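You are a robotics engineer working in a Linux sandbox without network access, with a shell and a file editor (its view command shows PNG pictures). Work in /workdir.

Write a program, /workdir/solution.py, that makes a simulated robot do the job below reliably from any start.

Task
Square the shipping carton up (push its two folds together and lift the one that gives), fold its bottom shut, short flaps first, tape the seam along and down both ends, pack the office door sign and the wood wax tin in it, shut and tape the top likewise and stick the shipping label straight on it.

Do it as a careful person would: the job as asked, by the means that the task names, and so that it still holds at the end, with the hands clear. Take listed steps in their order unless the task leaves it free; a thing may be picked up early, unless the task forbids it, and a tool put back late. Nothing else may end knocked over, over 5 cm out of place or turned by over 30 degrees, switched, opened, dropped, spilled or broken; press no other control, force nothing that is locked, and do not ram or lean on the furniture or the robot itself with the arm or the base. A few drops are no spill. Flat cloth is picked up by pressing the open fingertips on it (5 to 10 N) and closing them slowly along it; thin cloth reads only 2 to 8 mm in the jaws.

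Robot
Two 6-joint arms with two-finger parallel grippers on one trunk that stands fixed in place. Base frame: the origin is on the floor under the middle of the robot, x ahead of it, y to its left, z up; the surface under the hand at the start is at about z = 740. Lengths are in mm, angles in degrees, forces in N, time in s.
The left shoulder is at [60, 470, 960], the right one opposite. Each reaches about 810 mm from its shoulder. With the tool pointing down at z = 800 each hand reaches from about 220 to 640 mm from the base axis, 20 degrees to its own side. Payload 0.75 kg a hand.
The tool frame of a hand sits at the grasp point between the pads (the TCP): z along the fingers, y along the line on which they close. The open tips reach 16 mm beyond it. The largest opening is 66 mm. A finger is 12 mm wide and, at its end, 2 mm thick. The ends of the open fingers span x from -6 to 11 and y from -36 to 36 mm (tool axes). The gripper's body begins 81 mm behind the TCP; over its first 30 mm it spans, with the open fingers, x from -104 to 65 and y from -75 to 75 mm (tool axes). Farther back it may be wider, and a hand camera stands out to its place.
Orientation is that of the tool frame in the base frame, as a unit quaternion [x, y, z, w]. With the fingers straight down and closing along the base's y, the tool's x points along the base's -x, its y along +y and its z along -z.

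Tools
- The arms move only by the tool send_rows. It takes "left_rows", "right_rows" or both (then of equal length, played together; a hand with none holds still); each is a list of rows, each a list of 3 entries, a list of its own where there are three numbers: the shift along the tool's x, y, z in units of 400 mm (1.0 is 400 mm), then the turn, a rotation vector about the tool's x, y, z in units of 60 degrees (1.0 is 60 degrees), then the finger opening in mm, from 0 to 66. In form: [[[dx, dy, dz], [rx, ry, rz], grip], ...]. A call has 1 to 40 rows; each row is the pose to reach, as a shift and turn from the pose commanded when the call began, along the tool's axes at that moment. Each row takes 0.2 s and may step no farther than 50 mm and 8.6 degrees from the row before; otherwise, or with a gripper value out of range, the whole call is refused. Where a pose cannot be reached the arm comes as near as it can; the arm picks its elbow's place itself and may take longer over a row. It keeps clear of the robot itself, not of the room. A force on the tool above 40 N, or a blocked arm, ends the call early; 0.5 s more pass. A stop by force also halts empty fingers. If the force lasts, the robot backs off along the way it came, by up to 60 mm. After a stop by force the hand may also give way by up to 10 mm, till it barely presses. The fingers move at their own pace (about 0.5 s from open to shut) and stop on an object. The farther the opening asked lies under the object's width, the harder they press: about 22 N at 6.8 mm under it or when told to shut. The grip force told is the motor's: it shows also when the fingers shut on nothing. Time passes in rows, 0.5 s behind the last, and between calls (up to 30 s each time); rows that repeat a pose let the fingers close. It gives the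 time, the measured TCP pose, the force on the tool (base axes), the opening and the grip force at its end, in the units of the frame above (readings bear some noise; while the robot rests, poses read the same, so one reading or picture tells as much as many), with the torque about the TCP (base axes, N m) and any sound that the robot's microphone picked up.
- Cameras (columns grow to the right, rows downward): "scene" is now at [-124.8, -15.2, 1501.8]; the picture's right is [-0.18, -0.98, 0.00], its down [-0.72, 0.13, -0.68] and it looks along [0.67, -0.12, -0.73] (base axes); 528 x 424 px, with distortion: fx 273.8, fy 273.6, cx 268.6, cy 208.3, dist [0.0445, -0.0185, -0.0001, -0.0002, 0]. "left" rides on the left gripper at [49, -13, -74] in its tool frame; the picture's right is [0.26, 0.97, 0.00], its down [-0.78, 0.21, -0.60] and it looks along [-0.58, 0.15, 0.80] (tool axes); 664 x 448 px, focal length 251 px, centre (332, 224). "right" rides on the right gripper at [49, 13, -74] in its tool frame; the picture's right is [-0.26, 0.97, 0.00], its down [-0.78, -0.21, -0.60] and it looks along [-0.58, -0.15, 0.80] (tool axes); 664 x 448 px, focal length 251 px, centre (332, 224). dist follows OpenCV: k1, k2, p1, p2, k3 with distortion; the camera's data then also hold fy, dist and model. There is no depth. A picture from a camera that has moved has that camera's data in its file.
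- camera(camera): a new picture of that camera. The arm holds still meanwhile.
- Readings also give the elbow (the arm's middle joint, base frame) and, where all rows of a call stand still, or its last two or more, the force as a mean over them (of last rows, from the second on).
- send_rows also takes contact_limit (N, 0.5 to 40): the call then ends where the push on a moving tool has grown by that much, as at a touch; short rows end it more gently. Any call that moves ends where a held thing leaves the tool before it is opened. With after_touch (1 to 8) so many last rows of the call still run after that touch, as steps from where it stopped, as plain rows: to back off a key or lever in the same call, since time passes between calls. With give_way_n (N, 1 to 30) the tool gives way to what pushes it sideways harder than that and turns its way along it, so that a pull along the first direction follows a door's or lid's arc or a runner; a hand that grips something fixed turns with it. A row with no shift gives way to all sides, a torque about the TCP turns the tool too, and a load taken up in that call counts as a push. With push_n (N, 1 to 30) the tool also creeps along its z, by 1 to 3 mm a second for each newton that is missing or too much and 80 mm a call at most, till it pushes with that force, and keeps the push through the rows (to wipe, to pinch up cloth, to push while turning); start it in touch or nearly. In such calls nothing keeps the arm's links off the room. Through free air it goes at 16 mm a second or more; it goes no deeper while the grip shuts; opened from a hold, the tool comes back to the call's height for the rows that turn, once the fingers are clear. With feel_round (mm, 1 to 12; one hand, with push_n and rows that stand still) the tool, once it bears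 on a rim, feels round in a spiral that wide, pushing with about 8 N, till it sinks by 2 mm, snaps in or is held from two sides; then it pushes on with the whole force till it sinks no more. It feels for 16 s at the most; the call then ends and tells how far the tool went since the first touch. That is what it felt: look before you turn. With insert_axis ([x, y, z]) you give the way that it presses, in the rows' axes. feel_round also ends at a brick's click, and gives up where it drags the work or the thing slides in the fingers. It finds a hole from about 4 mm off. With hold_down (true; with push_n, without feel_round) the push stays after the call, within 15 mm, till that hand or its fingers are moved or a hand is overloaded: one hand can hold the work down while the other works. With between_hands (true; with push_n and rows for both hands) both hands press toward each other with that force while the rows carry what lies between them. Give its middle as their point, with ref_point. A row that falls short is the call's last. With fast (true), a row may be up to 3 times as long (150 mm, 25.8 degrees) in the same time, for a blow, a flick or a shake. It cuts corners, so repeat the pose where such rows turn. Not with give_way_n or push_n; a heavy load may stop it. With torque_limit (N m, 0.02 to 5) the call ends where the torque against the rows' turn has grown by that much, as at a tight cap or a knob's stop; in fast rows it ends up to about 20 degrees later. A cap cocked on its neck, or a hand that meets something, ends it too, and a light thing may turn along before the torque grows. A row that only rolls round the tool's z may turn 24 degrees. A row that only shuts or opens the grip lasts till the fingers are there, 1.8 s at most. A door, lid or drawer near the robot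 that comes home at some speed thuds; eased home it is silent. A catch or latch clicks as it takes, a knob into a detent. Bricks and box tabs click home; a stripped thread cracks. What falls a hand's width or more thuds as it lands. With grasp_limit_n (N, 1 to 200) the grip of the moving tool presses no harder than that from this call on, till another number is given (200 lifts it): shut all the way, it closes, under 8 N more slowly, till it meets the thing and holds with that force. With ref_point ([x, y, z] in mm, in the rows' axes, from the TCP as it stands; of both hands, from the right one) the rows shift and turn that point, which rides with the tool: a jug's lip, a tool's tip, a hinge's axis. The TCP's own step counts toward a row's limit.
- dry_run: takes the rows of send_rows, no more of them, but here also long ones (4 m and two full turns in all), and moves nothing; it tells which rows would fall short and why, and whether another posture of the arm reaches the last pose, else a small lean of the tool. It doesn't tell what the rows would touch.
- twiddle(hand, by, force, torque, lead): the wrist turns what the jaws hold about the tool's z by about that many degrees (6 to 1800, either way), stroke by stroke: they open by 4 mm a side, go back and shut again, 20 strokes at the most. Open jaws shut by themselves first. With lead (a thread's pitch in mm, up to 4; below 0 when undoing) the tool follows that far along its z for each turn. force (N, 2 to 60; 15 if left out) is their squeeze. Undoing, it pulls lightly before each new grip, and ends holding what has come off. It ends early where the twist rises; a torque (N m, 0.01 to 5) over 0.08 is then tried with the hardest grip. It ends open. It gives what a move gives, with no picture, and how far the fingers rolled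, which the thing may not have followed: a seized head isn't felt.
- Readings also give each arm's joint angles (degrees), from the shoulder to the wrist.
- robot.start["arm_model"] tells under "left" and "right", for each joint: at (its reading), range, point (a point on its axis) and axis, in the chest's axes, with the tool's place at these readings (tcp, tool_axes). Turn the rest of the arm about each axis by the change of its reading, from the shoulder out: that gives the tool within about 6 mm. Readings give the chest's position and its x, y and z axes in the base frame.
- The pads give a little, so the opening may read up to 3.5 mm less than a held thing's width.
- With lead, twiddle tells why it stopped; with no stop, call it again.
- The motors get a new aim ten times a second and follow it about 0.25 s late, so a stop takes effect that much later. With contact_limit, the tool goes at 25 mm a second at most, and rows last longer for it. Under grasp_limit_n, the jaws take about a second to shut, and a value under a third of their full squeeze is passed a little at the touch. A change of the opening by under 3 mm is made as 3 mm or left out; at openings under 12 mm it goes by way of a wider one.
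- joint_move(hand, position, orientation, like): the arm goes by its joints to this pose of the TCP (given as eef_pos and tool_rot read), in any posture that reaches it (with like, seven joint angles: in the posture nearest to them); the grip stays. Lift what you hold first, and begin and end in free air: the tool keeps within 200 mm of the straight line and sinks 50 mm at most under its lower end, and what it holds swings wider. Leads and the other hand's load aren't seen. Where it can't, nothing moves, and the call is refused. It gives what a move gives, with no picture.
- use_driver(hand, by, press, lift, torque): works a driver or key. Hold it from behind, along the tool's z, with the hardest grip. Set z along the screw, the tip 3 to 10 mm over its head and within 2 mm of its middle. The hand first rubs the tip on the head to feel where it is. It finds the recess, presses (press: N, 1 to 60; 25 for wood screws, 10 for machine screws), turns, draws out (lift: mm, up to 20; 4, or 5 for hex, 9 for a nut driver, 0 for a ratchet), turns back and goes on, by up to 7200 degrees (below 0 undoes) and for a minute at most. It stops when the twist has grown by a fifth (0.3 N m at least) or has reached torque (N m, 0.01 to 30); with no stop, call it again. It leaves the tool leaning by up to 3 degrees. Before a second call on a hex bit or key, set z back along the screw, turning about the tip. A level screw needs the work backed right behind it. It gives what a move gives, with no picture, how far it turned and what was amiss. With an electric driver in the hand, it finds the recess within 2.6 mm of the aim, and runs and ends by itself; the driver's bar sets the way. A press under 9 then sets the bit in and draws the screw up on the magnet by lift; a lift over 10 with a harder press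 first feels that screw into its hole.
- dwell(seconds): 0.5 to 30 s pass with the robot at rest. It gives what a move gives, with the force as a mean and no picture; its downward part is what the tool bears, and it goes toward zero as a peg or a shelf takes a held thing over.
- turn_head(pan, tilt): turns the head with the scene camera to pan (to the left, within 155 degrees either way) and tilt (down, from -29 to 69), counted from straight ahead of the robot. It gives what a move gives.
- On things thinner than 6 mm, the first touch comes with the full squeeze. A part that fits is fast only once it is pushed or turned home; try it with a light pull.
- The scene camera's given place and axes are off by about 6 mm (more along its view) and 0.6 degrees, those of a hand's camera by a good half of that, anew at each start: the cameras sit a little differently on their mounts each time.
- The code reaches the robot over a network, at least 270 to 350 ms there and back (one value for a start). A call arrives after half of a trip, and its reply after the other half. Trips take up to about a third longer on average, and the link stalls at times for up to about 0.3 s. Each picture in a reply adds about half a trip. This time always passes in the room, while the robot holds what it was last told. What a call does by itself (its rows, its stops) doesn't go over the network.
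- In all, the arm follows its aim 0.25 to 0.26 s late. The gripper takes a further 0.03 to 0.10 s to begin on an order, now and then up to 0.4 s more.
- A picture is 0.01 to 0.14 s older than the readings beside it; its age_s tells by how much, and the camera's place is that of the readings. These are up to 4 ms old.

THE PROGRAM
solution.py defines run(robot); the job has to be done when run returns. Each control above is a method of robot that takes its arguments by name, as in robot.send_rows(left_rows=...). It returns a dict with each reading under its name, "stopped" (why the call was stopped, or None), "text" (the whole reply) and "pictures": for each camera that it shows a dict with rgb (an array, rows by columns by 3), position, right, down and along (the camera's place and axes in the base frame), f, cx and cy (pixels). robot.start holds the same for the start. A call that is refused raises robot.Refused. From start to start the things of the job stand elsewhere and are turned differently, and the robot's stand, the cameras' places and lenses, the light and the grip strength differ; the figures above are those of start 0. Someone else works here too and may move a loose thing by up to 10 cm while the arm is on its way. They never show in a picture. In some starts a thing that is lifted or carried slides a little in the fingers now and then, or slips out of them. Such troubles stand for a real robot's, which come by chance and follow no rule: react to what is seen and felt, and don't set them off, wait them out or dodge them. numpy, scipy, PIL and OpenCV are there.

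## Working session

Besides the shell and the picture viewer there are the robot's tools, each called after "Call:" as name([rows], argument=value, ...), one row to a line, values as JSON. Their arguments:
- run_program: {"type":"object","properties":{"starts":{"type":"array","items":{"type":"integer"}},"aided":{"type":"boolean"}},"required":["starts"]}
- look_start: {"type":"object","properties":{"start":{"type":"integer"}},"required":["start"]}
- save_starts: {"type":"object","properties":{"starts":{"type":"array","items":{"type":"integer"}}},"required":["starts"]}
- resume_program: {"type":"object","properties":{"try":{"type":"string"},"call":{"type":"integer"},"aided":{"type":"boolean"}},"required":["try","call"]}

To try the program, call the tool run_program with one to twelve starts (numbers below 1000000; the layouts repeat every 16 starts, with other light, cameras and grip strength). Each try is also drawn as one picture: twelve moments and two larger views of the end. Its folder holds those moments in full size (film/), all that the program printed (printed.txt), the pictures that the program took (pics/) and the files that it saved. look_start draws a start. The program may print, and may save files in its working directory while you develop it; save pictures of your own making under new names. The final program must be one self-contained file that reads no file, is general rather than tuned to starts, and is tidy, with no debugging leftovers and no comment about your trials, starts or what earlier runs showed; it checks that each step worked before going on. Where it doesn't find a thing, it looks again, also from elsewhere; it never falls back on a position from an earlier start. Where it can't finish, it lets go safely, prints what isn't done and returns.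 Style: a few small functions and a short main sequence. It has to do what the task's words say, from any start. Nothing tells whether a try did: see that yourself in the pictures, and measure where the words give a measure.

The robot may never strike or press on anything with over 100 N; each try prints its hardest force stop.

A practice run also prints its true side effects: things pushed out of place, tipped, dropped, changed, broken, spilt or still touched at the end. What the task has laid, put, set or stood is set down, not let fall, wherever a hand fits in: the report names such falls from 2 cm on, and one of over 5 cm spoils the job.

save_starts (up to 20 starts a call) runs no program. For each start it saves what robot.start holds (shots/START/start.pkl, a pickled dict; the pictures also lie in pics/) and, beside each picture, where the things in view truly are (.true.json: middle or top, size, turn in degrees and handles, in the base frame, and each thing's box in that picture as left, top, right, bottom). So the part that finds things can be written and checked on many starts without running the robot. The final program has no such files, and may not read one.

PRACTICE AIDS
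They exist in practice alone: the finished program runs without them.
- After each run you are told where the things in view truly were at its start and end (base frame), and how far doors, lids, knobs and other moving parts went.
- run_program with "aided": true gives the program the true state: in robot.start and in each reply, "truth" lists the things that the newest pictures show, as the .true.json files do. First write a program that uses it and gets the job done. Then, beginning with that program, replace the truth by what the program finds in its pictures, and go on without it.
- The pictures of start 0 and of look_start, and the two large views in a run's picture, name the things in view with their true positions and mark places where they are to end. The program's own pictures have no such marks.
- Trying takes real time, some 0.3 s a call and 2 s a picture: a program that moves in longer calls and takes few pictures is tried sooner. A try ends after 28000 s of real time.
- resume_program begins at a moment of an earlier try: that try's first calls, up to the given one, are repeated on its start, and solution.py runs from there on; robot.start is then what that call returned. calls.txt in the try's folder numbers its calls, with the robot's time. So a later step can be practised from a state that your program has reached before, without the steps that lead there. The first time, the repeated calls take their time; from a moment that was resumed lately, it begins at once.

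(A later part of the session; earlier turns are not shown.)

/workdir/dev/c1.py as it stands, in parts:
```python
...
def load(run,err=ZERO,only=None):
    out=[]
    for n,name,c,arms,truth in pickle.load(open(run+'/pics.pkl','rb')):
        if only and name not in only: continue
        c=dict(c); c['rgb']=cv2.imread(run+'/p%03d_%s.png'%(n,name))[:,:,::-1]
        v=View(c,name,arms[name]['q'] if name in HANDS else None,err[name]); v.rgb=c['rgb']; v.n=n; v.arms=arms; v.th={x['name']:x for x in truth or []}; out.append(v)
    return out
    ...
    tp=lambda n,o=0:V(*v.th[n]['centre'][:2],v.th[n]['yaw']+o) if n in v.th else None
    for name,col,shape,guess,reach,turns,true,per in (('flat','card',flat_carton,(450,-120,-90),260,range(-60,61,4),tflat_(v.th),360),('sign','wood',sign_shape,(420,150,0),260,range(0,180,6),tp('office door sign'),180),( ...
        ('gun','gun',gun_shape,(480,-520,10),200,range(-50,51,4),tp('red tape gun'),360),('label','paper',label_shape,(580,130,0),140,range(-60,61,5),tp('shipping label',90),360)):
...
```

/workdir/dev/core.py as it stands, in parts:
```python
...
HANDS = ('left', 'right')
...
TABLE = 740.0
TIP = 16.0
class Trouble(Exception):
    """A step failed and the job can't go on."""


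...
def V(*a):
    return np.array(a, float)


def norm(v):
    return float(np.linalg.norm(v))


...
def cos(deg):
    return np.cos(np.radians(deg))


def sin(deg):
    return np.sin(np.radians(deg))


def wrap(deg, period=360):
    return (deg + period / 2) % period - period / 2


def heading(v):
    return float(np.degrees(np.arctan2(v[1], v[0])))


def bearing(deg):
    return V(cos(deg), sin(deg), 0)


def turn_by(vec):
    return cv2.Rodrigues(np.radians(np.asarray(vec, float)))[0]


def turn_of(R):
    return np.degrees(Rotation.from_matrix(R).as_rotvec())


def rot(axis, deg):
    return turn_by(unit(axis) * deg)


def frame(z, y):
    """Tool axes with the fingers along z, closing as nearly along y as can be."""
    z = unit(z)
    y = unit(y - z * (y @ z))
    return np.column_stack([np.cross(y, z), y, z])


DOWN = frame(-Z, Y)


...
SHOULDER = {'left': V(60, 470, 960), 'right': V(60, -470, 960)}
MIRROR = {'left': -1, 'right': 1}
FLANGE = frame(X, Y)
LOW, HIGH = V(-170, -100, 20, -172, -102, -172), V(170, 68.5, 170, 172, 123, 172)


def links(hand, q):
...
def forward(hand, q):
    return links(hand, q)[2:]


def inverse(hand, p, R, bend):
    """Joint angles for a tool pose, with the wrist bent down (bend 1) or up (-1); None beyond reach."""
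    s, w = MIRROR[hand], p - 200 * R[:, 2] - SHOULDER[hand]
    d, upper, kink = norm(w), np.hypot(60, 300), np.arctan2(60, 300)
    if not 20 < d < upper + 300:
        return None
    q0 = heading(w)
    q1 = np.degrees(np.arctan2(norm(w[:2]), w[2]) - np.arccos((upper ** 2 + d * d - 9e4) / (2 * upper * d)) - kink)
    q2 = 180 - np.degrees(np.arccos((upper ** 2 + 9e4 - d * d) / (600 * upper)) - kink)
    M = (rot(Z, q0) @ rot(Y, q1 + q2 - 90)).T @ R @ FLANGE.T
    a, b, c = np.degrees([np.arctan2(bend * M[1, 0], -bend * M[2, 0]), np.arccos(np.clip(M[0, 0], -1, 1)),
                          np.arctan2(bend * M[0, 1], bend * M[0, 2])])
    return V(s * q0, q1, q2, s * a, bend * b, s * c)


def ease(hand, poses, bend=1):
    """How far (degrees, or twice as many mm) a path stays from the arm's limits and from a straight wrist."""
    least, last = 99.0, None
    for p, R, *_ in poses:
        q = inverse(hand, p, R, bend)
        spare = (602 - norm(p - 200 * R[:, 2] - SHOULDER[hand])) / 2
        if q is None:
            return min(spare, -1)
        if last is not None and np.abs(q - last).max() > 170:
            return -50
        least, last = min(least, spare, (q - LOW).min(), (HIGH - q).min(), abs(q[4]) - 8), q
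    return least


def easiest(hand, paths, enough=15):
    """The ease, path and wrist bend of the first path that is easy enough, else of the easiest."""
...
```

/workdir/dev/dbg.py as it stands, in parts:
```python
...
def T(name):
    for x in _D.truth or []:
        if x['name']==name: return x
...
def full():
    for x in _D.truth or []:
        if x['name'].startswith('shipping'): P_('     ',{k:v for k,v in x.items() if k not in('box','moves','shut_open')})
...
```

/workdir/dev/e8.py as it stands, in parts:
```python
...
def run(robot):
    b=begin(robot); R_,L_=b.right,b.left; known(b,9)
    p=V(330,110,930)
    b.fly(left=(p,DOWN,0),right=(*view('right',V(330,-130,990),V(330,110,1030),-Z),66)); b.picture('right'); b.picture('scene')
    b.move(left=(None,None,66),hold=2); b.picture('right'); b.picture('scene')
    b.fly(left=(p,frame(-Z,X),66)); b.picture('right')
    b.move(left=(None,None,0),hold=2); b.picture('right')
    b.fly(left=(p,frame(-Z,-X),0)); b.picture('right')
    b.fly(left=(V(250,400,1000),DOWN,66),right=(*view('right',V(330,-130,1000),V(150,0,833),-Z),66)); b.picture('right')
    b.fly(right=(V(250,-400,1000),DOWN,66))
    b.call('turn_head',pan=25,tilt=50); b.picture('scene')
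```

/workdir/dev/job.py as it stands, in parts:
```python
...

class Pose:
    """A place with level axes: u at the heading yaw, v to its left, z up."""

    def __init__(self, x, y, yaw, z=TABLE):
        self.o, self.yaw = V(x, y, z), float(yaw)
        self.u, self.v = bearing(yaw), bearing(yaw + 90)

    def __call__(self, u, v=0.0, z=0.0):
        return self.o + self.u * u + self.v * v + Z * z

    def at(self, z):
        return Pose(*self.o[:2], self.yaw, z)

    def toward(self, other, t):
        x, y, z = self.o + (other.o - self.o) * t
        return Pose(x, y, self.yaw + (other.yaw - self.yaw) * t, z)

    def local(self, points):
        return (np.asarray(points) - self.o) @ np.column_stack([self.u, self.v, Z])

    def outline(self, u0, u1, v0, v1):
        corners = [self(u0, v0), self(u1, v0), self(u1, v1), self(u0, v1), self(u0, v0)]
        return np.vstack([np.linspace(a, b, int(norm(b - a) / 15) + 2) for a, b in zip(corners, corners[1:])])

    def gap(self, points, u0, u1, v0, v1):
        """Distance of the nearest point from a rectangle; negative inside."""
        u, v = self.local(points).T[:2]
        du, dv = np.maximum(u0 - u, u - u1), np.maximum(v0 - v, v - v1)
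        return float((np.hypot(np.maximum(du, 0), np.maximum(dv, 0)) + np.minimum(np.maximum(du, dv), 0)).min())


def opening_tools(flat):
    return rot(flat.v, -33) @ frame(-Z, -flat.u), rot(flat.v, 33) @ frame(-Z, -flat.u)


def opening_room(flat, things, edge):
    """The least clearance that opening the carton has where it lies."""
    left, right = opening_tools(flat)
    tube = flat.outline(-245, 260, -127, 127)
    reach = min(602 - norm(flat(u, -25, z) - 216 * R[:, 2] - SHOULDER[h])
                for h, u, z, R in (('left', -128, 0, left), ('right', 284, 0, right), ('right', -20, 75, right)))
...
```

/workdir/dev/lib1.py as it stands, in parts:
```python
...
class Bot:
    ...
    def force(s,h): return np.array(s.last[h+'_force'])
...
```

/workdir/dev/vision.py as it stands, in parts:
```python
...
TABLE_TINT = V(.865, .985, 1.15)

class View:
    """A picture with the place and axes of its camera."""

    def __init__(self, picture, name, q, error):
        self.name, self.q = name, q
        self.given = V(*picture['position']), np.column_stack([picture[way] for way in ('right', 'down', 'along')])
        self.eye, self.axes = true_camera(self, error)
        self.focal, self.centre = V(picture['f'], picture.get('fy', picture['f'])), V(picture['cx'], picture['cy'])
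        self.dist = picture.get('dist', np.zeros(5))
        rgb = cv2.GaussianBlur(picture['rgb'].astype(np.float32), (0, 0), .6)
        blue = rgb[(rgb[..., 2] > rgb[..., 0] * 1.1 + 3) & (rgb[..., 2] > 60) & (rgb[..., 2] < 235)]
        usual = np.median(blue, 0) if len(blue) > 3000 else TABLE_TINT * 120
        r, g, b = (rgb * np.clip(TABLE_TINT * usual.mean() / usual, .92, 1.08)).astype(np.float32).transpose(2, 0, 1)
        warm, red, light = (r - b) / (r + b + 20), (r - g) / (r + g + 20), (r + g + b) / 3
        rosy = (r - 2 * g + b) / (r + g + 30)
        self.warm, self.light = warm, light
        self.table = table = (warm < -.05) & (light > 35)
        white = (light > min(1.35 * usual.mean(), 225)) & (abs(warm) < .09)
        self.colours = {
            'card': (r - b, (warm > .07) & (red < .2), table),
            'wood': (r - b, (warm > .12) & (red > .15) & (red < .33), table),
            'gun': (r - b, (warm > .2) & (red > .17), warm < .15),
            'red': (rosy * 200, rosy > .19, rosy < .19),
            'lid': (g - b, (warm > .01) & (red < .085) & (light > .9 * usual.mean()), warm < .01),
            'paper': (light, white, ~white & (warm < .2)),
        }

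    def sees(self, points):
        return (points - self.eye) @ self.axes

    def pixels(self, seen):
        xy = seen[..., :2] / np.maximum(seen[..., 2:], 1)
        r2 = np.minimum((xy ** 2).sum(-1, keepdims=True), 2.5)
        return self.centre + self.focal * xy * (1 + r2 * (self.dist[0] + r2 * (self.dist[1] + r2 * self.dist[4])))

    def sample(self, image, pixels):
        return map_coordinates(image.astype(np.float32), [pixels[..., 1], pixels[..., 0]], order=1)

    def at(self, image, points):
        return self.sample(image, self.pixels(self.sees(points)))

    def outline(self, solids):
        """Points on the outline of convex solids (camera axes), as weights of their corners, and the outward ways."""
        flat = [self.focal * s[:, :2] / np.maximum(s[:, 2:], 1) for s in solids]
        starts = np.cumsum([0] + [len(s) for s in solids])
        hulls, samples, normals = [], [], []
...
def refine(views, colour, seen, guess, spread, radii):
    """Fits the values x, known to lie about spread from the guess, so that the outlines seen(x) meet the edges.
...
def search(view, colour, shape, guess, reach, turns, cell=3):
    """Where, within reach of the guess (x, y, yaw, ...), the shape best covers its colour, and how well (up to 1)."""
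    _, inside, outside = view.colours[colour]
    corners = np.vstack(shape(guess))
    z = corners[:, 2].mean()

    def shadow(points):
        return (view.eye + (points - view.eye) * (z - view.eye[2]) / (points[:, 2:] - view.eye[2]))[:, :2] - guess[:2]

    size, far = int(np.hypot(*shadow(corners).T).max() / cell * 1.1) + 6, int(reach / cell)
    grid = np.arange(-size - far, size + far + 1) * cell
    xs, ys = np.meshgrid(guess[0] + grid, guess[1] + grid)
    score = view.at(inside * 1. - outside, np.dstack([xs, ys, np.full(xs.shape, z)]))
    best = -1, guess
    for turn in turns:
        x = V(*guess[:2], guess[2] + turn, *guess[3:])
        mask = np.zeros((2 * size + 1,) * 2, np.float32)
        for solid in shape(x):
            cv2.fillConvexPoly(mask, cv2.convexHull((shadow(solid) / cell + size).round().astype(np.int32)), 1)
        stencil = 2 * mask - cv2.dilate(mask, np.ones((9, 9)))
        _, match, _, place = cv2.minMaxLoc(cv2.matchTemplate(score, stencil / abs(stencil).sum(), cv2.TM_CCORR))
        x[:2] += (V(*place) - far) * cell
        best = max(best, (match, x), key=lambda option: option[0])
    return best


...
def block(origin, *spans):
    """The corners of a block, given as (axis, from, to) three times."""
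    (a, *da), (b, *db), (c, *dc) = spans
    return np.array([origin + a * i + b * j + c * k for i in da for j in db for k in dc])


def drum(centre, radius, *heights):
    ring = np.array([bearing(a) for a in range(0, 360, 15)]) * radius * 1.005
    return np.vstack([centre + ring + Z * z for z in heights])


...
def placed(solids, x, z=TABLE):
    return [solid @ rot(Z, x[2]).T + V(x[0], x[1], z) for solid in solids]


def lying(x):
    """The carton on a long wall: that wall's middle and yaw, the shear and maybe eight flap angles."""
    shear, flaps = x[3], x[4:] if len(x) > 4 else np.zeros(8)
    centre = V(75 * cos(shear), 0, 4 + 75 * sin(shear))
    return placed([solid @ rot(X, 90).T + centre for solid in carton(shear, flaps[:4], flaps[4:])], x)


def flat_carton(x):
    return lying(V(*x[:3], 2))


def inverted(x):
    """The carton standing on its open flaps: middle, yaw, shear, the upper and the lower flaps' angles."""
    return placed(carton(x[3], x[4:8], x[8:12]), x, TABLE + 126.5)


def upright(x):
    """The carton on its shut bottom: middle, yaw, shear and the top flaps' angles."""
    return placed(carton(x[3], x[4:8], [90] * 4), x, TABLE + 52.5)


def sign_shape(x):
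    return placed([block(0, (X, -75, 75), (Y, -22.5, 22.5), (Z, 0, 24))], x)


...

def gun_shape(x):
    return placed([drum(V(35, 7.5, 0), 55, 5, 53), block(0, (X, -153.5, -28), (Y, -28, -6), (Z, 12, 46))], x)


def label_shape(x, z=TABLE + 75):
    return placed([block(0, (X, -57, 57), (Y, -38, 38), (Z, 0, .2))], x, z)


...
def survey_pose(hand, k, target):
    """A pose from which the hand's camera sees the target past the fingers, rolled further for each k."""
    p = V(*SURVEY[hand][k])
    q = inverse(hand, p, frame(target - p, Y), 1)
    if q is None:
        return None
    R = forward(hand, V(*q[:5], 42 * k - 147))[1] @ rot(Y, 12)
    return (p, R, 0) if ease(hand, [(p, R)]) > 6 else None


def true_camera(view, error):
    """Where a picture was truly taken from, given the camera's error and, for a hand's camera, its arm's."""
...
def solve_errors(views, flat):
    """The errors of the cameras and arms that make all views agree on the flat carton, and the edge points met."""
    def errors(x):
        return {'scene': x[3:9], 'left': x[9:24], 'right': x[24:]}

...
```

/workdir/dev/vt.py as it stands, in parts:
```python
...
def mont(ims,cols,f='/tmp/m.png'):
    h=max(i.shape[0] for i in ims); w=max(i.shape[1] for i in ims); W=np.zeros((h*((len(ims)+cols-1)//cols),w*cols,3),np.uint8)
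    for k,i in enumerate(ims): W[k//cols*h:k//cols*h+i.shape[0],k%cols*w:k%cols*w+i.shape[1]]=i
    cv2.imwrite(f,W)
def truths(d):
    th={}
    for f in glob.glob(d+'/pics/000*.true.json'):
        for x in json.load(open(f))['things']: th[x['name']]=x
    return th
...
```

```bash
cd /workdir/dev; mkdir -p old; cp core.py motion.py vision.py job.py dbg.py old/
python3 - <<'EOF'
s=open('core.py').read()
s=s.replace('''    """A step failed and the job can't go on."""
''','''    """A step did not work."""


def check(condition, complaint):
    if not condition:
        raise Trouble(complaint)
''')
s=s.replace('''(bend 1) or up (-1); None beyond reach."""
    s, w = MIRROR[hand], p - 200 * R[:, 2] - SHOULDER[hand]
    d, upper, kink = norm(w), np.hypot(60, 300), np.arctan2(60, 300)
    if not 20 < d < upper + 300:
        return None
''','''(bend 1) or up (-1); beyond reach, for the nearest."""
    s, w = MIRROR[hand], p - 200 * R[:, 2] - SHOULDER[hand]
    d, upper, kink = np.clip(norm(w), 50, REACH), np.hypot(60, 300), np.arctan2(60, 300)
''')
s=s.replace('''FLANGE = frame(X, Y)
''','''FLANGE = frame(X, Y)
REACH = 602.0
STIFFNESS = V(1.5, 4.5, 3.5, 1.0, 2.5, 0.2)
''')
i=s.index('def ease(')
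s=s[:i]+'''def spare_reach(hand, p, R):
    return REACH - norm(p - 200 * R[:, 2] - SHOULDER[hand])


def ease(hand, poses):
    """How far (degrees, or twice as many mm) a path stays from the arm's limits and from a straight wrist."""
    least, last = 99.0, None
    for p, R, *_ in poses:
        q = inverse(hand, p, R, 1)
        if last is not None and np.abs(q - last).max() > 170:
            return -50
        least, last = min(least, spare_reach(hand, p, R) / 2, (q - LOW).min(), (HIGH - q).min(), q[4] - 8), q
    return least


def loaded(hand, p, R, *loads):
    """The pose to command so that the soft arm stands at (p, R) while it exerts these (force, point) loads."""
    q, torque = inverse(hand, p, R, 1), np.zeros(6)
    p, R = forward(hand, q)
    for k, nudge in enumerate(np.eye(6) * .1):
        p2, R2 = forward(hand, q + nudge)
        torque[k] = sum(force @ (p2 + R2 @ R.T @ (point - p) - point) for force, point in loads) / np.radians(100)
    return forward(hand, q + torque / STIFFNESS)


def reaching(hand, point, R, grip=None, ahead=TIP, force=None):
    """The waypoint with the fingertips at the point, exerting that force. Far out, the hand leans to its shoulder."""
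    for _ in range(30):
        if spare_reach(hand, point - ahead * R[:, 2], R) > 14:
            break
        R = rot(np.cross(R[:, 2], point - SHOULDER[hand]), 1) @ R
    p = point - ahead * R[:, 2]
    return (p, R, grip) if force is None else (*loaded(hand, p, R, (force, point)), grip)
'''
s=s.replace('''DOWN = frame(-Z, Y)
''','''class Pose:
    """A place with level axes: u at the heading yaw, v to its left, z up."""

    def __init__(self, x, y, yaw, z=TABLE):
        self.o, self.yaw = V(x, y, z), float(yaw)
        self.u, self.v = bearing(yaw), bearing(yaw + 90)

    def __call__(self, u, v=0.0, z=0.0):
        return self.o + self.u * u + self.v * v + Z * z

    @property
    def values(self):
        return V(*self.o[:2], self.yaw)

    def at(self, z):
        return Pose(*self.values, z)

    def raised(self, by):
        return self.at(self.o[2] + by)

    def toward(self, other, t):
        x, y, z = self.o + (other.o - self.o) * t
        return Pose(x, y, self.yaw + (other.yaw - self.yaw) * t, z)

    def near(self, other, mm, degrees):
        return norm((self.o - other.o)[:2]) < mm and abs(wrap(self.yaw - other.yaw, 180)) < degrees

    def local(self, points):
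        return (np.asarray(points) - self.o) @ np.column_stack([self.u, self.v, Z])

    def outline(self, u0, u1, v0, v1):
        corners = [self(u0, v0), self(u1, v0), self(u1, v1), self(u0, v1), self(u0, v0)]
        return np.vstack([np.linspace(a, b, int(norm(b - a) / 15) + 2) for a, b in zip(corners, corners[1:])])

    def gap(self, points, u0, u1, v0, v1):
        """Distance of the nearest point from a rectangle; negative inside."""
        u, v = self.local(points).T[:2]
        du, dv = np.maximum(u0 - u, u - u1), np.maximum(v0 - v, v - v1)
        return float((np.hypot(np.maximum(du, 0), np.maximum(dv, 0)) + np.minimum(np.maximum(du, dv), 0)).min())
''')
open('core.py','w').write(s)
EOF
cat > motion.py <<'EOF'


# ---------------------------------------------------------------- motion

REST = {'left': (V(240, 430, 1070), rot(Y, -20) @ frame(-Z, Y)), 'right': (V(230, -490, 1070), rot(Y, -20) @ frame(-Z, Y))}


class Arm:
    """One arm. Poses are true ones: the calibrated errors are taken out on the way to the motors."""

    def __init__(self, hand, reading):
        self.hand = hand
        self.offsets, self.base, self.trim = np.zeros(6), np.zeros(3), np.zeros(6)
        self.read(reading)
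        self.adopt(self.raw)
        self.lost = True
        self.grip = float(np.clip(self.width, 0, 66))

    def read(self, reading):
        def get(name):
            return reading[self.hand + '_' + name]

        self.raw = V(*get('eef_pos')), Rotation.from_quat(get('tool_rot')).as_matrix()
        self.q = np.delete(V(*get('joint angles')), 2)
        self.force, self.width, self.bend = V(*get('force')), get('width'), 1 if self.q[4] > 0 else -1

    def true(self, p, R):
        p, R = forward(self.hand, inverse(self.hand, p, R, self.bend) + self.offsets)
        return p + self.base, R

    @property
    def pose(self):
        return self.true(*self.raw)

    @property
    def tip(self):
        p, R = self.pose
        return p + TIP * R[:, 2]

    def joints(self, p, R, bend=1):
        return inverse(self.hand, p - self.base, R, bend) - self.offsets

    def command(self, p, R):
        return forward(self.hand, self.joints(p + self.trim[:3], turn_by(self.trim[3:]) @ R, self.bend))

    def adopt(self, sent):
        """Takes note of a commanded pose that the robot has set by itself."""
        p, R = self.true(*sent)
        self.sent, self.aim = sent, (p - self.trim[:3], turn_by(-self.trim[3:]) @ R)

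    def miss(self):
        p, R = self.pose
        return np.r_[self.aim[0] - p, turn_of(self.aim[1] @ R.T)]

    def arc(self, p, R, grip=None):
        """Waypoints of a move on which the tool's point goes straight, and its axes turn as the joints find easiest."""
        q0, q1 = inverse(self.hand, *self.aim, 1), inverse(self.hand, p, R, 1)
        steps = np.linspace(0, 1, int(np.abs(q1 - q0).max() / 6) + 2)[1:]
        bowed = [forward(self.hand, q0 + (q1 - q0) * t) for t in steps]
        straight = [(self.aim[0] + (p - self.aim[0]) * t, axes) for t, (_, axes) in zip(steps, bowed)]
        if ease(self.hand, [self.aim] + straight) < min(5, ease(self.hand, [self.aim]) - 2, ease(self.hand, [(p, R)]) - 2):
            straight = [(V(*b[:2], max(b[2], s[2])), axes) for (b, axes), (s, _) in zip(bowed, straight)]
        return [(*pose, grip) for pose in straight]


def between(a, b, t):
    return a[0] + (b[0] - a[0]) * t, a[1] @ turn_by(turn_of(a[1].T @ b[1]) * t)


def row(base, pose, grip):
    return [list(base[1].T @ (pose[0] - base[0]) / 400), list(turn_of(base[1].T @ pose[1]) / 60), float(grip)]


def together(*stations):
    return {hand: [station[hand] for station in stations] for hand in HANDS}


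class Bot:
    def __init__(self, robot):
        self.robot, self.heard = robot, ''
        self.arms = {hand: Arm(hand, robot.start) for hand in HANDS}
        self.left, self.right = self.arms.values()
        self.errors = {'scene': np.zeros(6), 'left': np.zeros(15), 'right': np.zeros(15)}

    def call(self, name, **args):
        try:
            reply = getattr(self.robot, name)(**args)
        except self.robot.Refused as refusal:
            raise Trouble(str(refusal)) from None
        if 'left_eef_pos' in reply:
            for arm in self.arms.values():
                arm.read(reply)
        self.heard += reply['text'].partition('heard:')[2].partition('\n')[0]
        return reply

    def view(self, name):
        picture = self.call('camera', camera=name)['pictures'][name]
        return View(picture, name, self.arms[name].q if name in HANDS else None, self.errors[name])

    def correct(self, errors):
        self.errors = errors
        for hand, arm in self.arms.items():
            arm.offsets, arm.base = errors[hand][6:12], errors[hand][12:]
            arm.adopt(arm.sent)

    def sample(self, paths, step, turn):
        """Cuts waypoints (place[, axes[, opening]]; None keeps one) into rows that the hands play together."""
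        now = {h: (*self.arms[h].aim, self.arms[h].grip) for h in paths}
        dense = {h: [] for h in paths}
        for k in range(max(map(len, paths.values()))):
            goal = {}
            for h, path in paths.items():
                given = (*path[min(k, len(path) - 1)], None, None)
                goal[h] = tuple(old if new is None else new for old, new in zip(now[h], given))
            n = max(max(norm(goal[h][0] - now[h][0]) / step, norm(turn_of(now[h][1].T @ goal[h][1])) / turn)
                    for h in paths)
            n = max(1, int(np.ceil(n)))
            for h in paths:
                dense[h] += [(*between(now[h], goal[h], i / n), goal[h][2]) for i in range(1, n + 1)]
            now = goal
        return dense

    def play(self, dense, options):
        """Sends one call's rows, and tells why it was stopped, if it was."""
        sent = {h: [self.arms[h].sent] + [self.arms[h].command(p, R) for p, R, _ in d] for h, d in dense.items()}
        rows = {h + '_rows': [row(s[0], pose, w[2]) for pose, w in zip(s[1:], dense[h])] for h, s in sent.items()}
        reply = self.call('send_rows', **rows, **options)
        stopped, short = reply['stopped'] or '', 'out of reach' in reply['text']
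        for h, s in sent.items():
            arm = self.arms[h]
            arm.grip = dense[h][-1][2]
            arm.lost = arm.lost or bool(stopped) or short or 'push_n' in options
            if 'as far along' in stopped:
                k = int(stopped.split('row ')[1].split()[0])
                line = s[k][0] - s[k - 1][0]
                arm.adopt(between(s[k - 1], s[k], (arm.raw[0] - s[k - 1][0]) @ line / max(line @ line, 1e-6)))
            elif stopped:
                arm.adopt(arm.raw)
            else:
                arm.sent, arm.aim = s[-1], dense[h][-1][:2]
        return stopped

    def push_on(self, step=30, turn=6.5, hold=0, **args):
        """Moves the named hands through their waypoints till something stops them, and tells what did."""
        paths = {h: args.pop(h) for h in HANDS if h in args}
        dense = self.sample({h: p if isinstance(p, list) else [p] for h, p in paths.items()}, step, turn)
        dense = {h: d + d[-1:] * hold for h, d in dense.items()}
        stopped = ''
        while not stopped and next(iter(dense.values())):
            n = min(40, len(next(iter(dense.values()))))
            for h, d in dense.items():
                n = min([n] + [k for k in range(1, n) if norm(turn_of(self.arms[h].aim[1].T @ d[k][1])) > 100])
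            stopped = self.play({h: d[:n] for h, d in dense.items()}, args)
            dense = {h: d[n:] for h, d in dense.items()}
        return stopped

    def move(self, **args):
        stopped = self.push_on(**args)
        check(not stopped, stopped)

    def grip(self, hold=2, **openings):
        self.move(hold=hold, **{h: (None, None, opening) for h, opening in openings.items()})

    def fly(self, **goals):
        """Moves through free air."""
        for h in goals:
            if self.arms[h].lost or self.arms[h].bend < 0:
                self.resync(h)
            self.arms[h].trim = np.zeros(6)
            self.arms[h].adopt(self.arms[h].sent)
        self.move(step=38, **{h: self.arms[h].arc(*goal) for h, goal in goals.items()})

    def rest(self, *hands):
        away = [h for h in hands or HANDS if self.arms[h].lost or norm(self.arms[h].aim[0] - REST[h][0]) > 1]
        if away:
            self.fly(**{h: REST[h] for h in away})

    def settle(self, *hands, tolerance=1.5, tries=3):
        """Takes out the sag and lag of the soft joints."""
        most = V(9, 9, 9, 3, 3, 3)
        for _ in range(tries):
            off = [h for h in hands if norm(self.arms[h].miss() * V(1, 1, 1, 1.5, 1.5, 1.5)) > tolerance]
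            if not off:
                return
            for h in off:
                self.arms[h].trim += np.clip(self.arms[h].miss() * V(1, 1, 1, .7, .7, .7), -most, most)
            self.move(**{h: self.arms[h].aim for h in off})

    def resync(self, hand):
        """Makes the commanded pose a known one again, with the wrist bent down."""
        arm = self.arms[hand]
        q = np.clip(inverse(hand, *arm.raw, 1), LOW + 1, HIGH - 1)
        p, R = forward(hand, q)
        self.call('joint_move', hand=hand, position=list(p), like=list(np.insert(q, 2, 0)),
                  orientation=list(Rotation.from_matrix(R).as_quat()))
        arm.trim, arm.lost = np.zeros(6), False
        arm.adopt((p, R))
EOF
python3 - <<'EOF'
import sys; sys.path.insert(0,'/workdir/dev')
from c1 import *
def table_edge(view):
    xs, ys = np.meshgrid(np.arange(150, 450, 2.), np.arange(-400, 401, 20.))
    share = view.at(view.table, np.dstack([xs, ys, np.full(xs.shape, TABLE)])).mean(0)
    return xs[0, gaussian_filter1d(share, 4, order=1).argmax()]
for d in sorted(glob.glob('/workdir/shots/*'),key=lambda s:int(s.split('/')[-1])):
    st=pickle.load(open(d+'/start.pkl','rb')); v=View(st['pictures']['scene'],'scene',None,np.zeros(6)); e=table_edge(v)
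    ys=np.arange(250,600,5.); P=np.c_[np.full(len(ys),e+40),ys,np.full(len(ys),740.)]; t=v.at(v.table,P)>.5
    th=truths(d); g=lambda n:[int(a) for a in (*th[n]['centre'][:2],th[n]['yaw'])] if n in th else None
    print(d.split('/')[-1],e,ys[t].max() if t.any() else None,g('shipping label'),g('red tape gun'),st.get('head pan, tilt'),end=' | ' if int(d.split('/')[-1])%2==0 else '\n')
EOF
```

```text
0 236.0 430.0 [562, 62, -76] [443, -514, 5] [-10.5, 47.1] | 1 246.0 470.0 [603, 140, -100] None [0.2, 41.4]
2 224.0 415.0 [480, 108, -103] [450, -567, 7] [4.5, 60.6] | 3 274.0 420.0 [505, 170, -102] [492, -563, 14] [4.8, 61.0]
4 236.0 470.0 [539, 96, -106] [495, -493, 17] [3.5, 54.5] | 5 272.0 375.0 [585, 96, -97] None [-9.2, 47.3]
6 320.0 360.0 [550, 151, -115] [534, -641, 24] [5.4, 54.8] | 7 234.0 420.0 [536, 91, -84] None [-3.1, 61.2]
8 288.0 510.0 [599, 179, -117] None [-2.9, 51.4] | 9 226.0 475.0 [545, 128, -69] [476, -457, 11] [13.2, 50.9]
10 298.0 425.0 [595, 135, -126] None [1.8, 55.2] | 11 230.0 515.0 [560, 192, -80] None [1.5, 55.6]
12 232.0 470.0 [520, 160, -90] [439, -516, 10] [5.7, 49.5] | 13 328.0 445.0 [640, 133, -108] None [-15.0, 48.5]
14 222.0 370.0 [535, 46, -117] [456, -607, 8] [-9.5, 60.8] | 15 224.0 420.0 [505, 130, -102] None [4.0, 54.1]
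16 232.0 400.0 [562, 62, -76] [443, -514, 5] [0.5, 41.2] | 17 380.0 None [603, 140, -100] [460, -479, 17] [5.9, 57.8]
18 218.0 435.0 [480, 108, -103] None [-14.1, 60.2] | 19 294.0 425.0 [505, 170, -102] None [-17.7, 48.0]
20 214.0 470.0 [539, 96, -106] None [0.3, 48.5] | 21 282.0 355.0 [585, 96, -97] None [-15.0, 61.3]
22 340.0 365.0 [550, 151, -115] None [-2.3, 45.6] | 23 228.0 430.0 [536, 91, -84] None [-0.2, 61.1]
24 288.0 515.0 [599, 179, -117] None [4.1, 54.0] | 26 322.0 410.0 [595, 135, -126] None [-3.3, 60.6] | 27 232.0 520.0 [560, 192, -80] None [19.3, 40.6]
28 240.0 465.0 [520, 160, -90] None [11.6, 48.0] | 29 336.0 410.0 [640, 133, -108] None [-15.3, 55.2]
30 240.0 375.0 [535, 46, -117] None [2.7, 50.1] | 31 216.0 420.0 [505, 130, -102] None [-9.5, 62.8]
32 232.0 425.0 [562, 62, -76] [443, -514, 5] [16.1, 55.3] | 33 224.0 470.0 [603, 140, -100] [460, -479, 17] [0.4, 55.5]
34 206.0 410.0 [480, 108, -103] None [-9.1, 58.9] | 35 280.0 410.0 [505, 170, -102] [492, -563, 14] [-12.8, 61.5]
36 224.0 465.0 [539, 96, -106] [495, -493, 17] [10.5, 58.7] | 
```

```bash
cd /workdir/dev; cat > /tmp/a.py <<'EOF'
import sys; sys.path.insert(0,'/workdir/dev')
from c1 import *
ims=[]; rows=[]
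for d in sorted(glob.glob('/workdir/shots/*'),key=lambda s:int(s.split('/')[-1])):
    st=pickle.load(open(d+'/start.pkl','rb')); k=int(d.split('/')[-1]); o=[]
    for c in ('scene','left','right'):
        pic=st['pictures'][c]; v=View(pic,'scene',None,np.zeros(6)); xs,ys=np.meshgrid(np.arange(330,650,5.),np.arange(-500,340,5.)); P=np.dstack([xs,ys,np.full(xs.shape,740.)])
        rgb=np.stack([v.at(pic['rgb'][...,i],P).ravel() for i in range(3)],1); rgb=rgb[(rgb.sum(1)>150)]; w=(rgb[:,0]-rgb[:,2])/(rgb[:,0]+rgb[:,2]); m=np.median(rgb[w<np.percentile(w,45)],0); o.append(np.r_[m.mean()/100,m/m.mean()])
    rows.append(np.r_[k,np.ravel(o)])
    if k in(17,5,6,14): ims.append(st['pictures']['scene']['rgb'][...,::-1])
rows=np.array(rows)
with np.printoptions(precision=2): print(rows[np.argsort(rows[:,4]-rows[:,2])][[0,1,2,3,18,-3,-2,-1]]); print(np.percentile(rows,[0,50,100],0))
mont(ims,2)
EOF
python3 /tmp/a.py
```

```text
[[17.    1.23  0.97  0.97  1.05  1.11  0.89  0.99  1.12  1.42  0.98  0.99  1.03]
 [26.    0.94  0.97  0.97  1.06  1.12  0.87  0.99  1.14  1.39  0.87  0.99  1.14]
 [27.    1.03  0.91  1.    1.09  1.25  0.86  1.01  1.13  1.29  0.92  1.01  1.08]
 [ 1.    1.04  0.92  0.99  1.1   1.13  0.89  0.98  1.13  1.32  0.87  0.99  1.15]
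 [32.    1.03  0.87  0.98  1.15  1.22  0.84  0.98  1.18  1.2   0.87  0.99  1.14]
 [35.    1.    0.83  1.    1.18  1.33  0.8   0.99  1.21  1.4   0.82  1.    1.18]
 [ 8.    1.42  0.83  0.98  1.19  1.23  0.85  0.98  1.17  1.35  0.82  0.98  1.2 ]
 [ 7.    1.02  0.77  1.    1.23  1.02  0.85  1.    1.16  1.27  0.83  1.    1.17]]
[[ 0.    0.82  0.77  0.97  1.05  0.88  0.8   0.97  1.08  0.97  0.8   0.98  1.03]
 [17.5   1.04  0.86  0.99  1.14  1.19  0.86  0.99  1.15  1.32  0.87  1.    1.14]
 [36.    1.42  0.97  1.01  1.23  1.51  0.93  1.02  1.21  1.73  0.98  1.02  1.21]]
```

View /tmp/m.png

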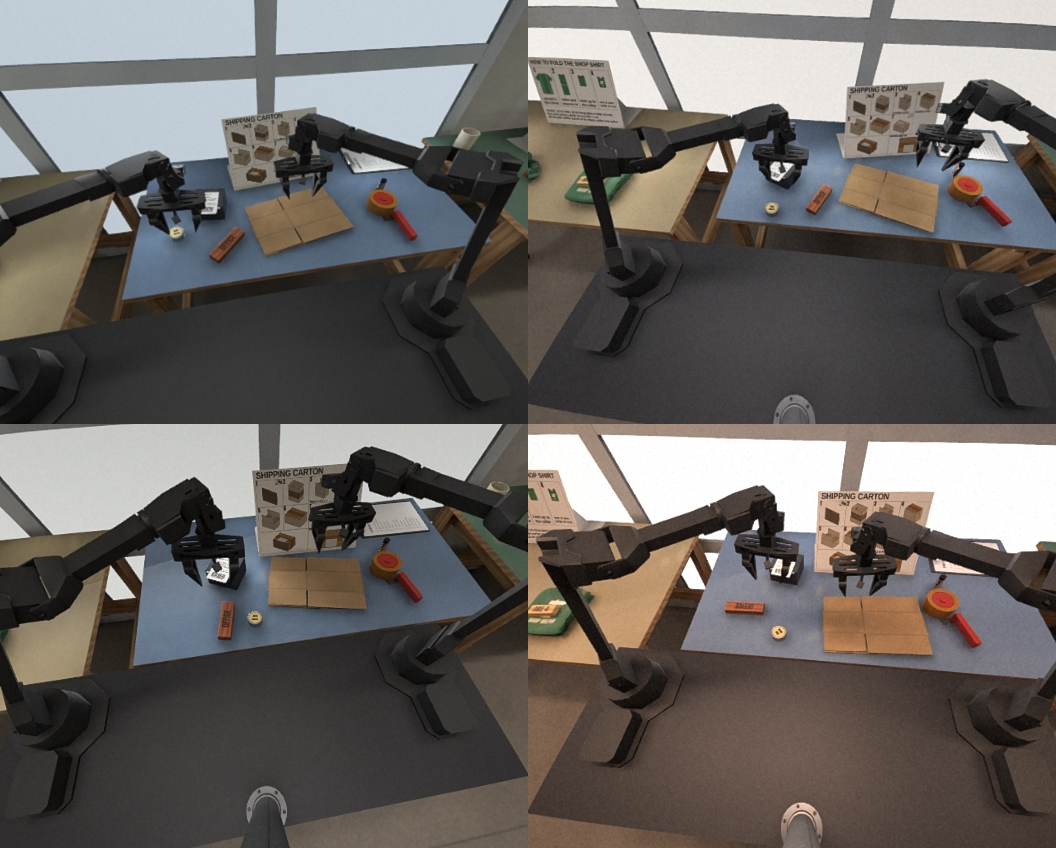

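```bash
cd /workdir/dev; python3 - <<'EOF'
s=open('vision.py').read()
i,j=s.index('class View:'),s.index('    def sees(')
s=s[:i]+'''class View:
    """A picture with the place and axes of its camera, and its colours."""

    def __init__(self, picture, name, q, error, gains=None):
        self.name, self.q = name, q
        self.given = V(*picture['position']), np.column_stack([picture[way] for way in ('right', 'down', 'along')])
        self.eye, self.axes = true_camera(self, error)
        self.focal, self.centre = V(picture['f'], picture.get('fy', picture['f'])), V(picture['cx'], picture['cy'])
        self.dist = picture.get('dist', np.zeros(5))
        rgb = cv2.GaussianBlur(picture['rgb'].astype(np.float32), (0, 0), .6)
        self.gains = self.white_balance(rgb) if gains is None else gains
        r, g, b = (rgb * self.gains).astype(np.float32).transpose(2, 0, 1)
        warm, red, light = (r - b) / (r + b + 20), (r - g) / (r + g + 20), (r + g + b) / 3
        rosy, table = (r - 2 * g + b) / (r + g + 30), (warm < -.05) & (light > 35)
        usual = np.median(light[table]) if table.sum() > 3000 else 120
        white = (light > min(1.35 * usual, 225)) & (abs(warm) < .09)
        self.warm, self.light, self.table = warm, light, table
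        self.colours = {
            'card': (r - b, (warm > .07) & (red < .2), table),
            'wood': (r - b, (warm > .12) & (red > .15) & (red < .33), table),
            'gun': (r - b, (warm > .2) & (red > .17), warm < .15),
            'red': (rosy * 200, rosy > .19, rosy < .19),
            'lid': (g - b, (warm > .01) & (red < .085) & (light > .9 * usual), warm < .01),
            'paper': (light, white, ~white & (warm < .2)),
        }

    def white_balance(self, rgb):
        """The gains that give the bluest part of the table top its known tint."""
        points = level_grid(np.arange(330, 650, 5), np.arange(-500, 340, 5), TABLE)
        seen = np.column_stack([self.at(rgb[..., k], points).ravel() for k in range(3)])
        seen = seen[(seen.sum(1) > 150) & (seen.max(1) < 245)]
        if len(seen) < 100:
            return np.ones(3)
        warm = seen[:, 0] / seen[:, 2]
        tint = np.median(seen[warm < np.percentile(warm, 45)], 0)
        return np.clip(TABLE_TINT * tint.mean() / tint, .85, 1.15)

'''+s[j:]
s=s.replace('''

class View:''','''

def level_grid(xs, ys, z):
    xs, ys = np.meshgrid(xs, ys)
    return np.dstack([xs, ys, np.full(xs.shape, z)])


class View:''')
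s=s.replace('''    xs, ys = np.meshgrid(guess[0] + grid, guess[1] + grid)
    score = view.at(inside * 1. - outside, np.dstack([xs, ys, np.full(xs.shape, z)]))
''','''    score = view.at(inside * 1. - outside, level_grid(guess[0] + grid, guess[1] + grid, z))
''')
s=s.replace('''        return self.sample(image, self.pixels(self.sees(points)))
''','''        return self.sample(image, self.pixels(self.sees(points)))

    def fit(self, colour, shape, guess, spread, radii):
        x, (count,) = refine([self], colour, lambda x: [[self.sees(solid) for solid in shape(x)]], guess, spread, radii)
        return x, count
''')
i,j=s.index('def lying('),s.index('def sign_shape(')
s=s[:i]+'''def lying(x):
    """The carton on a long wall: that wall's middle and yaw, and the shear."""
    centre = V(75 * cos(x[3]), 0, 4 + 75 * sin(x[3]))
    return placed([solid @ rot(X, 90).T + centre for solid in carton(x[3], [0] * 4, [0] * 4)], x)


def flat_carton(x):
    return lying(V(*x[:3], 2))


def inverted(x):
    """The carton standing on its open flaps: middle, yaw, shear and the upper flaps' angles."""
    return placed(carton(x[3], x[4:8], [0] * 4), x, TABLE + 126.5)


def upright(x):
    """The carton on its shut bottom: middle, yaw, shear and the top flaps' angles."""
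    return placed(carton(x[3], x[4:8], [90] * 4), x, TABLE + 52.5)


'''+s[j:]
i,j=s.index('def gun_shape('),s.index('def label_shape(')
s=s[:i]+'''def bevelled(x0, x1, y0, y1, z0, z1):
    return np.vstack([block(0, (X, x0, x1), (Y, y0 + k, y1 - k), (Z, z0 + 3 - k, z1 - 3 + k)) for k in (0, 3)])


GUN_BODY = [drum(V(38, 8, 0), 54, -24, 25), bevelled(-151, -22, -28, -6.5, -15, 16)]
GUN_RED = [drum(V(41, 9, 0), 38.7, 21), bevelled(-152, -22, -28, -8.6, -14, 13)]


def gun_shape(x):
    return placed(GUN_BODY, x, TABLE + 29)


'''+s[j:]
s=s.replace('''    q = inverse(hand, p, frame(target - p, Y), 1)
    if q is None:
        return None
''','''    q = inverse(hand, p, frame(target - p, Y), 1)
''')
open('vision.py','w').write(s)
s=open('motion.py').read()
s=s.replace('''        self.errors = {'scene': np.zeros(6), 'left': np.zeros(15), 'right': np.zeros(15)}
''','''        self.errors = {'scene': np.zeros(6), 'left': np.zeros(15), 'right': np.zeros(15)}
        self.gains = {}
''').replace('''        return View(picture, name, self.arms[name].q if name in HANDS else None, self.errors[name])
''','''        view = View(picture, name, self.arms[name].q if name in HANDS else None, self.errors[name], self.gains.get(name))
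        self.gains[name] = view.gains
        return view
''')
open('motion.py','w').write(s)
EOF
cat > bench.py <<'EOF'


# ---------------------------------------------------------------- the bench

PLATE = 185.0
TOPS = {lying: TABLE, inverted: TABLE + 181, upright: TABLE + 107}
LYING = [(lying, (shear,)) for shear in (2, 20, 40, 60, 80)]
ERECT = [(inverted, (shear, 0, 0, 0, 0)) for shear in (70, 90, 110)]
OPEN, FOLDED, SHUT = (90, 0, 0, 0, 0), (90, -10, 90, -10, 90), (90, 90, 90, 90, 90)


class Thing:
    """A loose thing: its looks, its bounds, the hand for it, and the part of the table in which to look for it."""

    def __init__(self, name, colour, shape, bounds, hand, region, turns):
        self.name, self.colour, self.shape, self.bounds = name, colour, shape, bounds
        self.hand, self.region, self.turns = hand, V(*region), turns
        self.place = self.home = None
        self.held = False

    def outline(self, place=None):
        return (place or self.place).outline(*self.bounds)

    def sight(self, view, guess, reach, turns):
        """Its place, if the view shows it within reach of the guess."""
        match, x = search(view, self.colour, self.shape, guess, reach, turns if len(self.turns) > 1 else [0])
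        radii = (4, 3, 2, 2) if view.name == 'scene' else (16, 8, 4, 3)
        x, count = view.fit(self.colour, self.shape, x, (15, 15, 8), radii)
        return Pose(*x) if match > .45 and count > 10 else None


class Bench:
    """What is known of the table and the things on it."""

    def __init__(self, bot):
        self.bot, self.edge, self.box, self.shape, self.state = bot, None, None, None, None
        self.sign = Thing('door sign', 'wood', sign_shape, (-75, 75, -23, 23), 'left', (430, 150, 0), range(-90, 90, 6))
        self.tin = Thing('wax tin', 'lid', tin_shape, (-27, 27, -27, 27), 'left', (430, 150, 0), [0])
        self.gun = Thing('tape gun', 'gun', gun_shape, (-154, 154, -62, 62), 'right', (480, -520, 10), range(-80, 81, 5))
        self.label = Thing('label', 'paper', label_shape, (-57, 86, -60, 60), 'left', (570, 130, 0), range(-60, 61, 5))
        self.things = self.sign, self.tin, self.gun, self.label

    def obstacles(self, *spared):
        return np.vstack([thing.outline() for thing in self.things if thing.place and thing not in spared])

    def glance(self, hand, target):
        """A picture of the target from the hand's camera, high above it."""
        away = bearing(heading(target - SHOULDER[hand]))
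        R = frame(-Z * cos(20) + away * sin(20), np.cross(Z, away))
        self.bot.fly(**{hand: reaching(hand, target - away * 90 + Z * 270, R, 66)})
        return self.bot.view(hand)

    def find(self, thing, view=None):
        """Looks for a thing with the scene camera, and then with a hand's camera from several places."""
        if view is None:
            self.bot.rest()
            view = self.bot.view('scene')
        place = thing.sight(view, thing.region, 180 if thing is self.label else 290, thing.turns)
        for dx, dy in ((0, 0), (-100, 120), (100, 120), (-100, -120), (100, -120)):
            if place is None:
                guess = thing.region + V(dx, dy, 0)
                place = thing.sight(self.glance(thing.hand, V(*guess[:2], TABLE)), guess, 140, thing.turns)
        check(place, 'the %s is not to be seen' % thing.name)
        thing.place = place
        return place

    def close_in(self, thing, hover):
        """Brings the hand to hover(place) over a thing, and follows the thing if it is not where it was."""
        for _ in range(5):
            before = thing.place
            self.bot.fly(**{thing.hand: hover(before)})
            place = thing.sight(self.bot.view(thing.hand), before.values, 120, range(-40, 41, 5))
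            thing.place = place or self.find(thing)
            if place and place.near(before, 15, 8):
                return place
        raise Trouble('the %s does not stay in sight' % thing.name)

    def sight_carton(self, view, states, guess, reach, turns):
        """The match, shape and values of the state that suits the view best."""
        found = [(*search(view, 'card', shape, np.r_[guess, state], reach, turns), shape) for shape, state in states]
        match, x, shape = max(found, key=lambda option: option[0])
        x, count = view.fit('card', shape, x, (15, 15, 6, 10, 15, 15, 15, 15)[:len(x)], (6, 4, 3, 2, 2))
        return match if count > 20 else 0, shape, x

    def carton(self, *states, yaw=None, clear=True):
        """Finds the carton, in one of these states, with the hands out of the way. Gives the middle of its top."""
        if clear:
            self.bot.rest()
        guess = V(*self.box.o[:2], self.box.yaw if yaw is None else yaw)
        for reach, turns in ((130, range(-30, 31, 5)), (280, range(-90, 90, 5))):
            match, shape, x = self.sight_carton(self.bot.view('scene'), states, guess, reach, turns)
            if match > .6 - .15 * (not clear):
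                self.shape, self.state, self.box = shape, x[3:], Pose(*x[:3], TOPS[shape])
                return self.box
        raise Trouble('the carton is not as it should be')

    def hover(self, **goals):
        """Flies to the carton, and makes sure that it is still where it was seen."""
        self.bot.fly(**goals)
        view, x = self.bot.view('scene'), np.r_[self.box.values, self.state]
        here, around = (search(view, 'card', self.shape, x, reach, turns)[0]
                        for reach, turns in ((6, [0]), (120, range(-30, 31, 6))))
        check(here > around - .07, 'the carton has been moved')

    def free_spot(self, thing):
        """A bare place on the left of the table, clear of the work on the carton."""
        xs, ys = np.arange(150, 750, 4), np.arange(150, 600, 4)
        view = self.bot.view('scene')
        bare = view.at(view.table, level_grid(xs, ys, TABLE)) > .5
        room = cv2.distanceTransform(cv2.medianBlur(bare.astype(np.uint8), 3), cv2.DIST_L2, 3) * 4

        def merit(spot):
            cells = ((thing.outline(spot)[:, :2] - 150) / 4).round().astype(int)
            return min(room[cells[:, 1], cells[:, 0]].min(), 36) - (spot.o[0] - self.edge) / 25 - abs(spot.o[1] - 320) / 12

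        return max((Pose(self.edge + x, y, 0) for x in range(50, 260, 10) for y in range(280, 430, 10)), key=merit)


def calibrate(bot, bench):
    """Looks at the flat carton from many sides, to learn the errors of the arms and the cameras."""
    bot.call('turn_head', pan=0, tilt=54)
    for hand in HANDS:
        bot.view(hand)
    bot.rest()
    views = [bot.view('scene')]
    match, flat = search(views[0], 'card', flat_carton, V(450, -120, -90), 280, range(-70, 71, 4))
    check(match > .6, 'the flat carton is not to be seen')
    for k in range(8):
        poses = {hand: survey_pose(hand, k, Pose(*flat)(75)) for hand in HANDS}
        poses = {hand: pose for hand, pose in poses.items() if pose}
        if poses:
            bot.fly(**poses)
        views += [bot.view(hand) for hand in poses]
    bot.rest()
    views.append(bot.view('scene'))
    errors, counts = solve_errors(views, flat)
    check(min(counts[0], counts[-1], np.percentile(counts, 20)) > 45, 'the views of the carton disagree')
    bot.correct(errors)
    bench.box = Pose(*flat)


def survey(bot, bench):
    """Finds the table's near edge and the things on it."""
    bot.rest()
    view, xs = bot.view('scene'), np.arange(150, 450, 2)
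    share = view.at(view.table, level_grid(xs, np.arange(-400, 341, 20), TABLE)).mean(0)
    bench.edge = float(xs[gaussian_filter1d(share, 4, order=1).argmax()])
    for thing in bench.things:
        bench.find(thing, view)
EOF
cat > /tmp/a.py <<'EOF'
import sys; sys.path.insert(0,'/workdir/dev')
from c1 import *
exec(open('/workdir/dev/motion.py').read()); exec(open('/workdir/dev/bench.py').read())
B=Bench(None); N={'door sign':'office door sign','wax tin':'wood wax tin','tape gun':'red tape gun','label':'shipping label'}; M={}
for d in sorted(glob.glob('/workdir/shots/*'),key=lambda s:int(s.split('/')[-1])):
    st=pickle.load(open(d+'/start.pkl','rb')); v=View(st['pictures']['scene'],'scene',None,np.zeros(6)); th=truths(d)
    for t in B.things:
        m,x=search(v,t.colour,t.shape,t.region,180 if t is B.label else 290,t.turns); M.setdefault(t.name,[]).append(m)
        p=t.sight(v,t.region,180 if t is B.label else 290,t.turns); T=th.get(N[t.name])
        if p is None or T and norm(p.o[:2]-T['centre'][:2])>25: print(d[-2:],t.name,round(m,2),x,T and T['centre'])
with np.printoptions(precision=2):
  for k,m in M.items(): print(k,np.percentile(m,[0,10,50,100]))
EOF
python3 /tmp/a.py
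```

```text
/3 wax tin 0.5 [466. -24.   0.] [475.0, -27.0, 753.0]
/3 label 0.16 [705. -47.  45.] [505.0, 170.0, 815.0]
/6 tape gun 0.78 [ 507. -631.   25.] [534.0, -641.0, 769.0]
/6 label 0.42 [534. 145. -30.] [550.0, 151.0, 815.0]
12 label 0.37 [522. 160.   5.] [520.0, 160.0, 815.0]
13 label 0.19 [444. -50.  15.] [640.0, 133.0, 815.0]
17 wax tin 0.52 [310. 120.   0.] [318.0, 128.0, 753.0]
17 label 0.08 [588. 145. -45.] [603.0, 140.0, 815.0]
21 wax tin 0.53 [490. 213.   0.] [500.0, 219.0, 753.0]
21 label 0.1 [390.  31. -45.] [585.0, 96.0, 815.0]
22 wax tin 0.48 [388. 159.   0.] [385.0, 156.0, 753.0]
22 label 0.14 [414. -23. -40.] [550.0, 151.0, 815.0]
24 label 0.28 [606. 172. -30.] [599.0, 179.0, 815.0]
27 wax tin 0.53 [448. 309.   0.] [447.0, 309.0, 753.0]
27 label 0.17 [441.  10.  10.] [560.0, 192.0, 815.0]
29 wax tin 0.53 [442. 177.   0.] [444.0, 184.0, 753.0]
29 label 0.13 [423.  73.  40.] [640.0, 133.0, 815.0]
33 label 0.41 [591. 127. -30.] [603.0, 140.0, 815.0]
36 wax tin 0.53 [412. 207.   0.] [425.0, 205.0, 753.0]
36 label 0.23 [528.  97. -20.] [539.0, 96.0, 815.0]
door sign [0.68 0.71 0.77 0.81]
wax tin [0.48 0.53 0.84 0.9 ]
tape gun [0.63 0.72 0.78 0.83]
label [0.08 0.15 0.57 0.88]
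```

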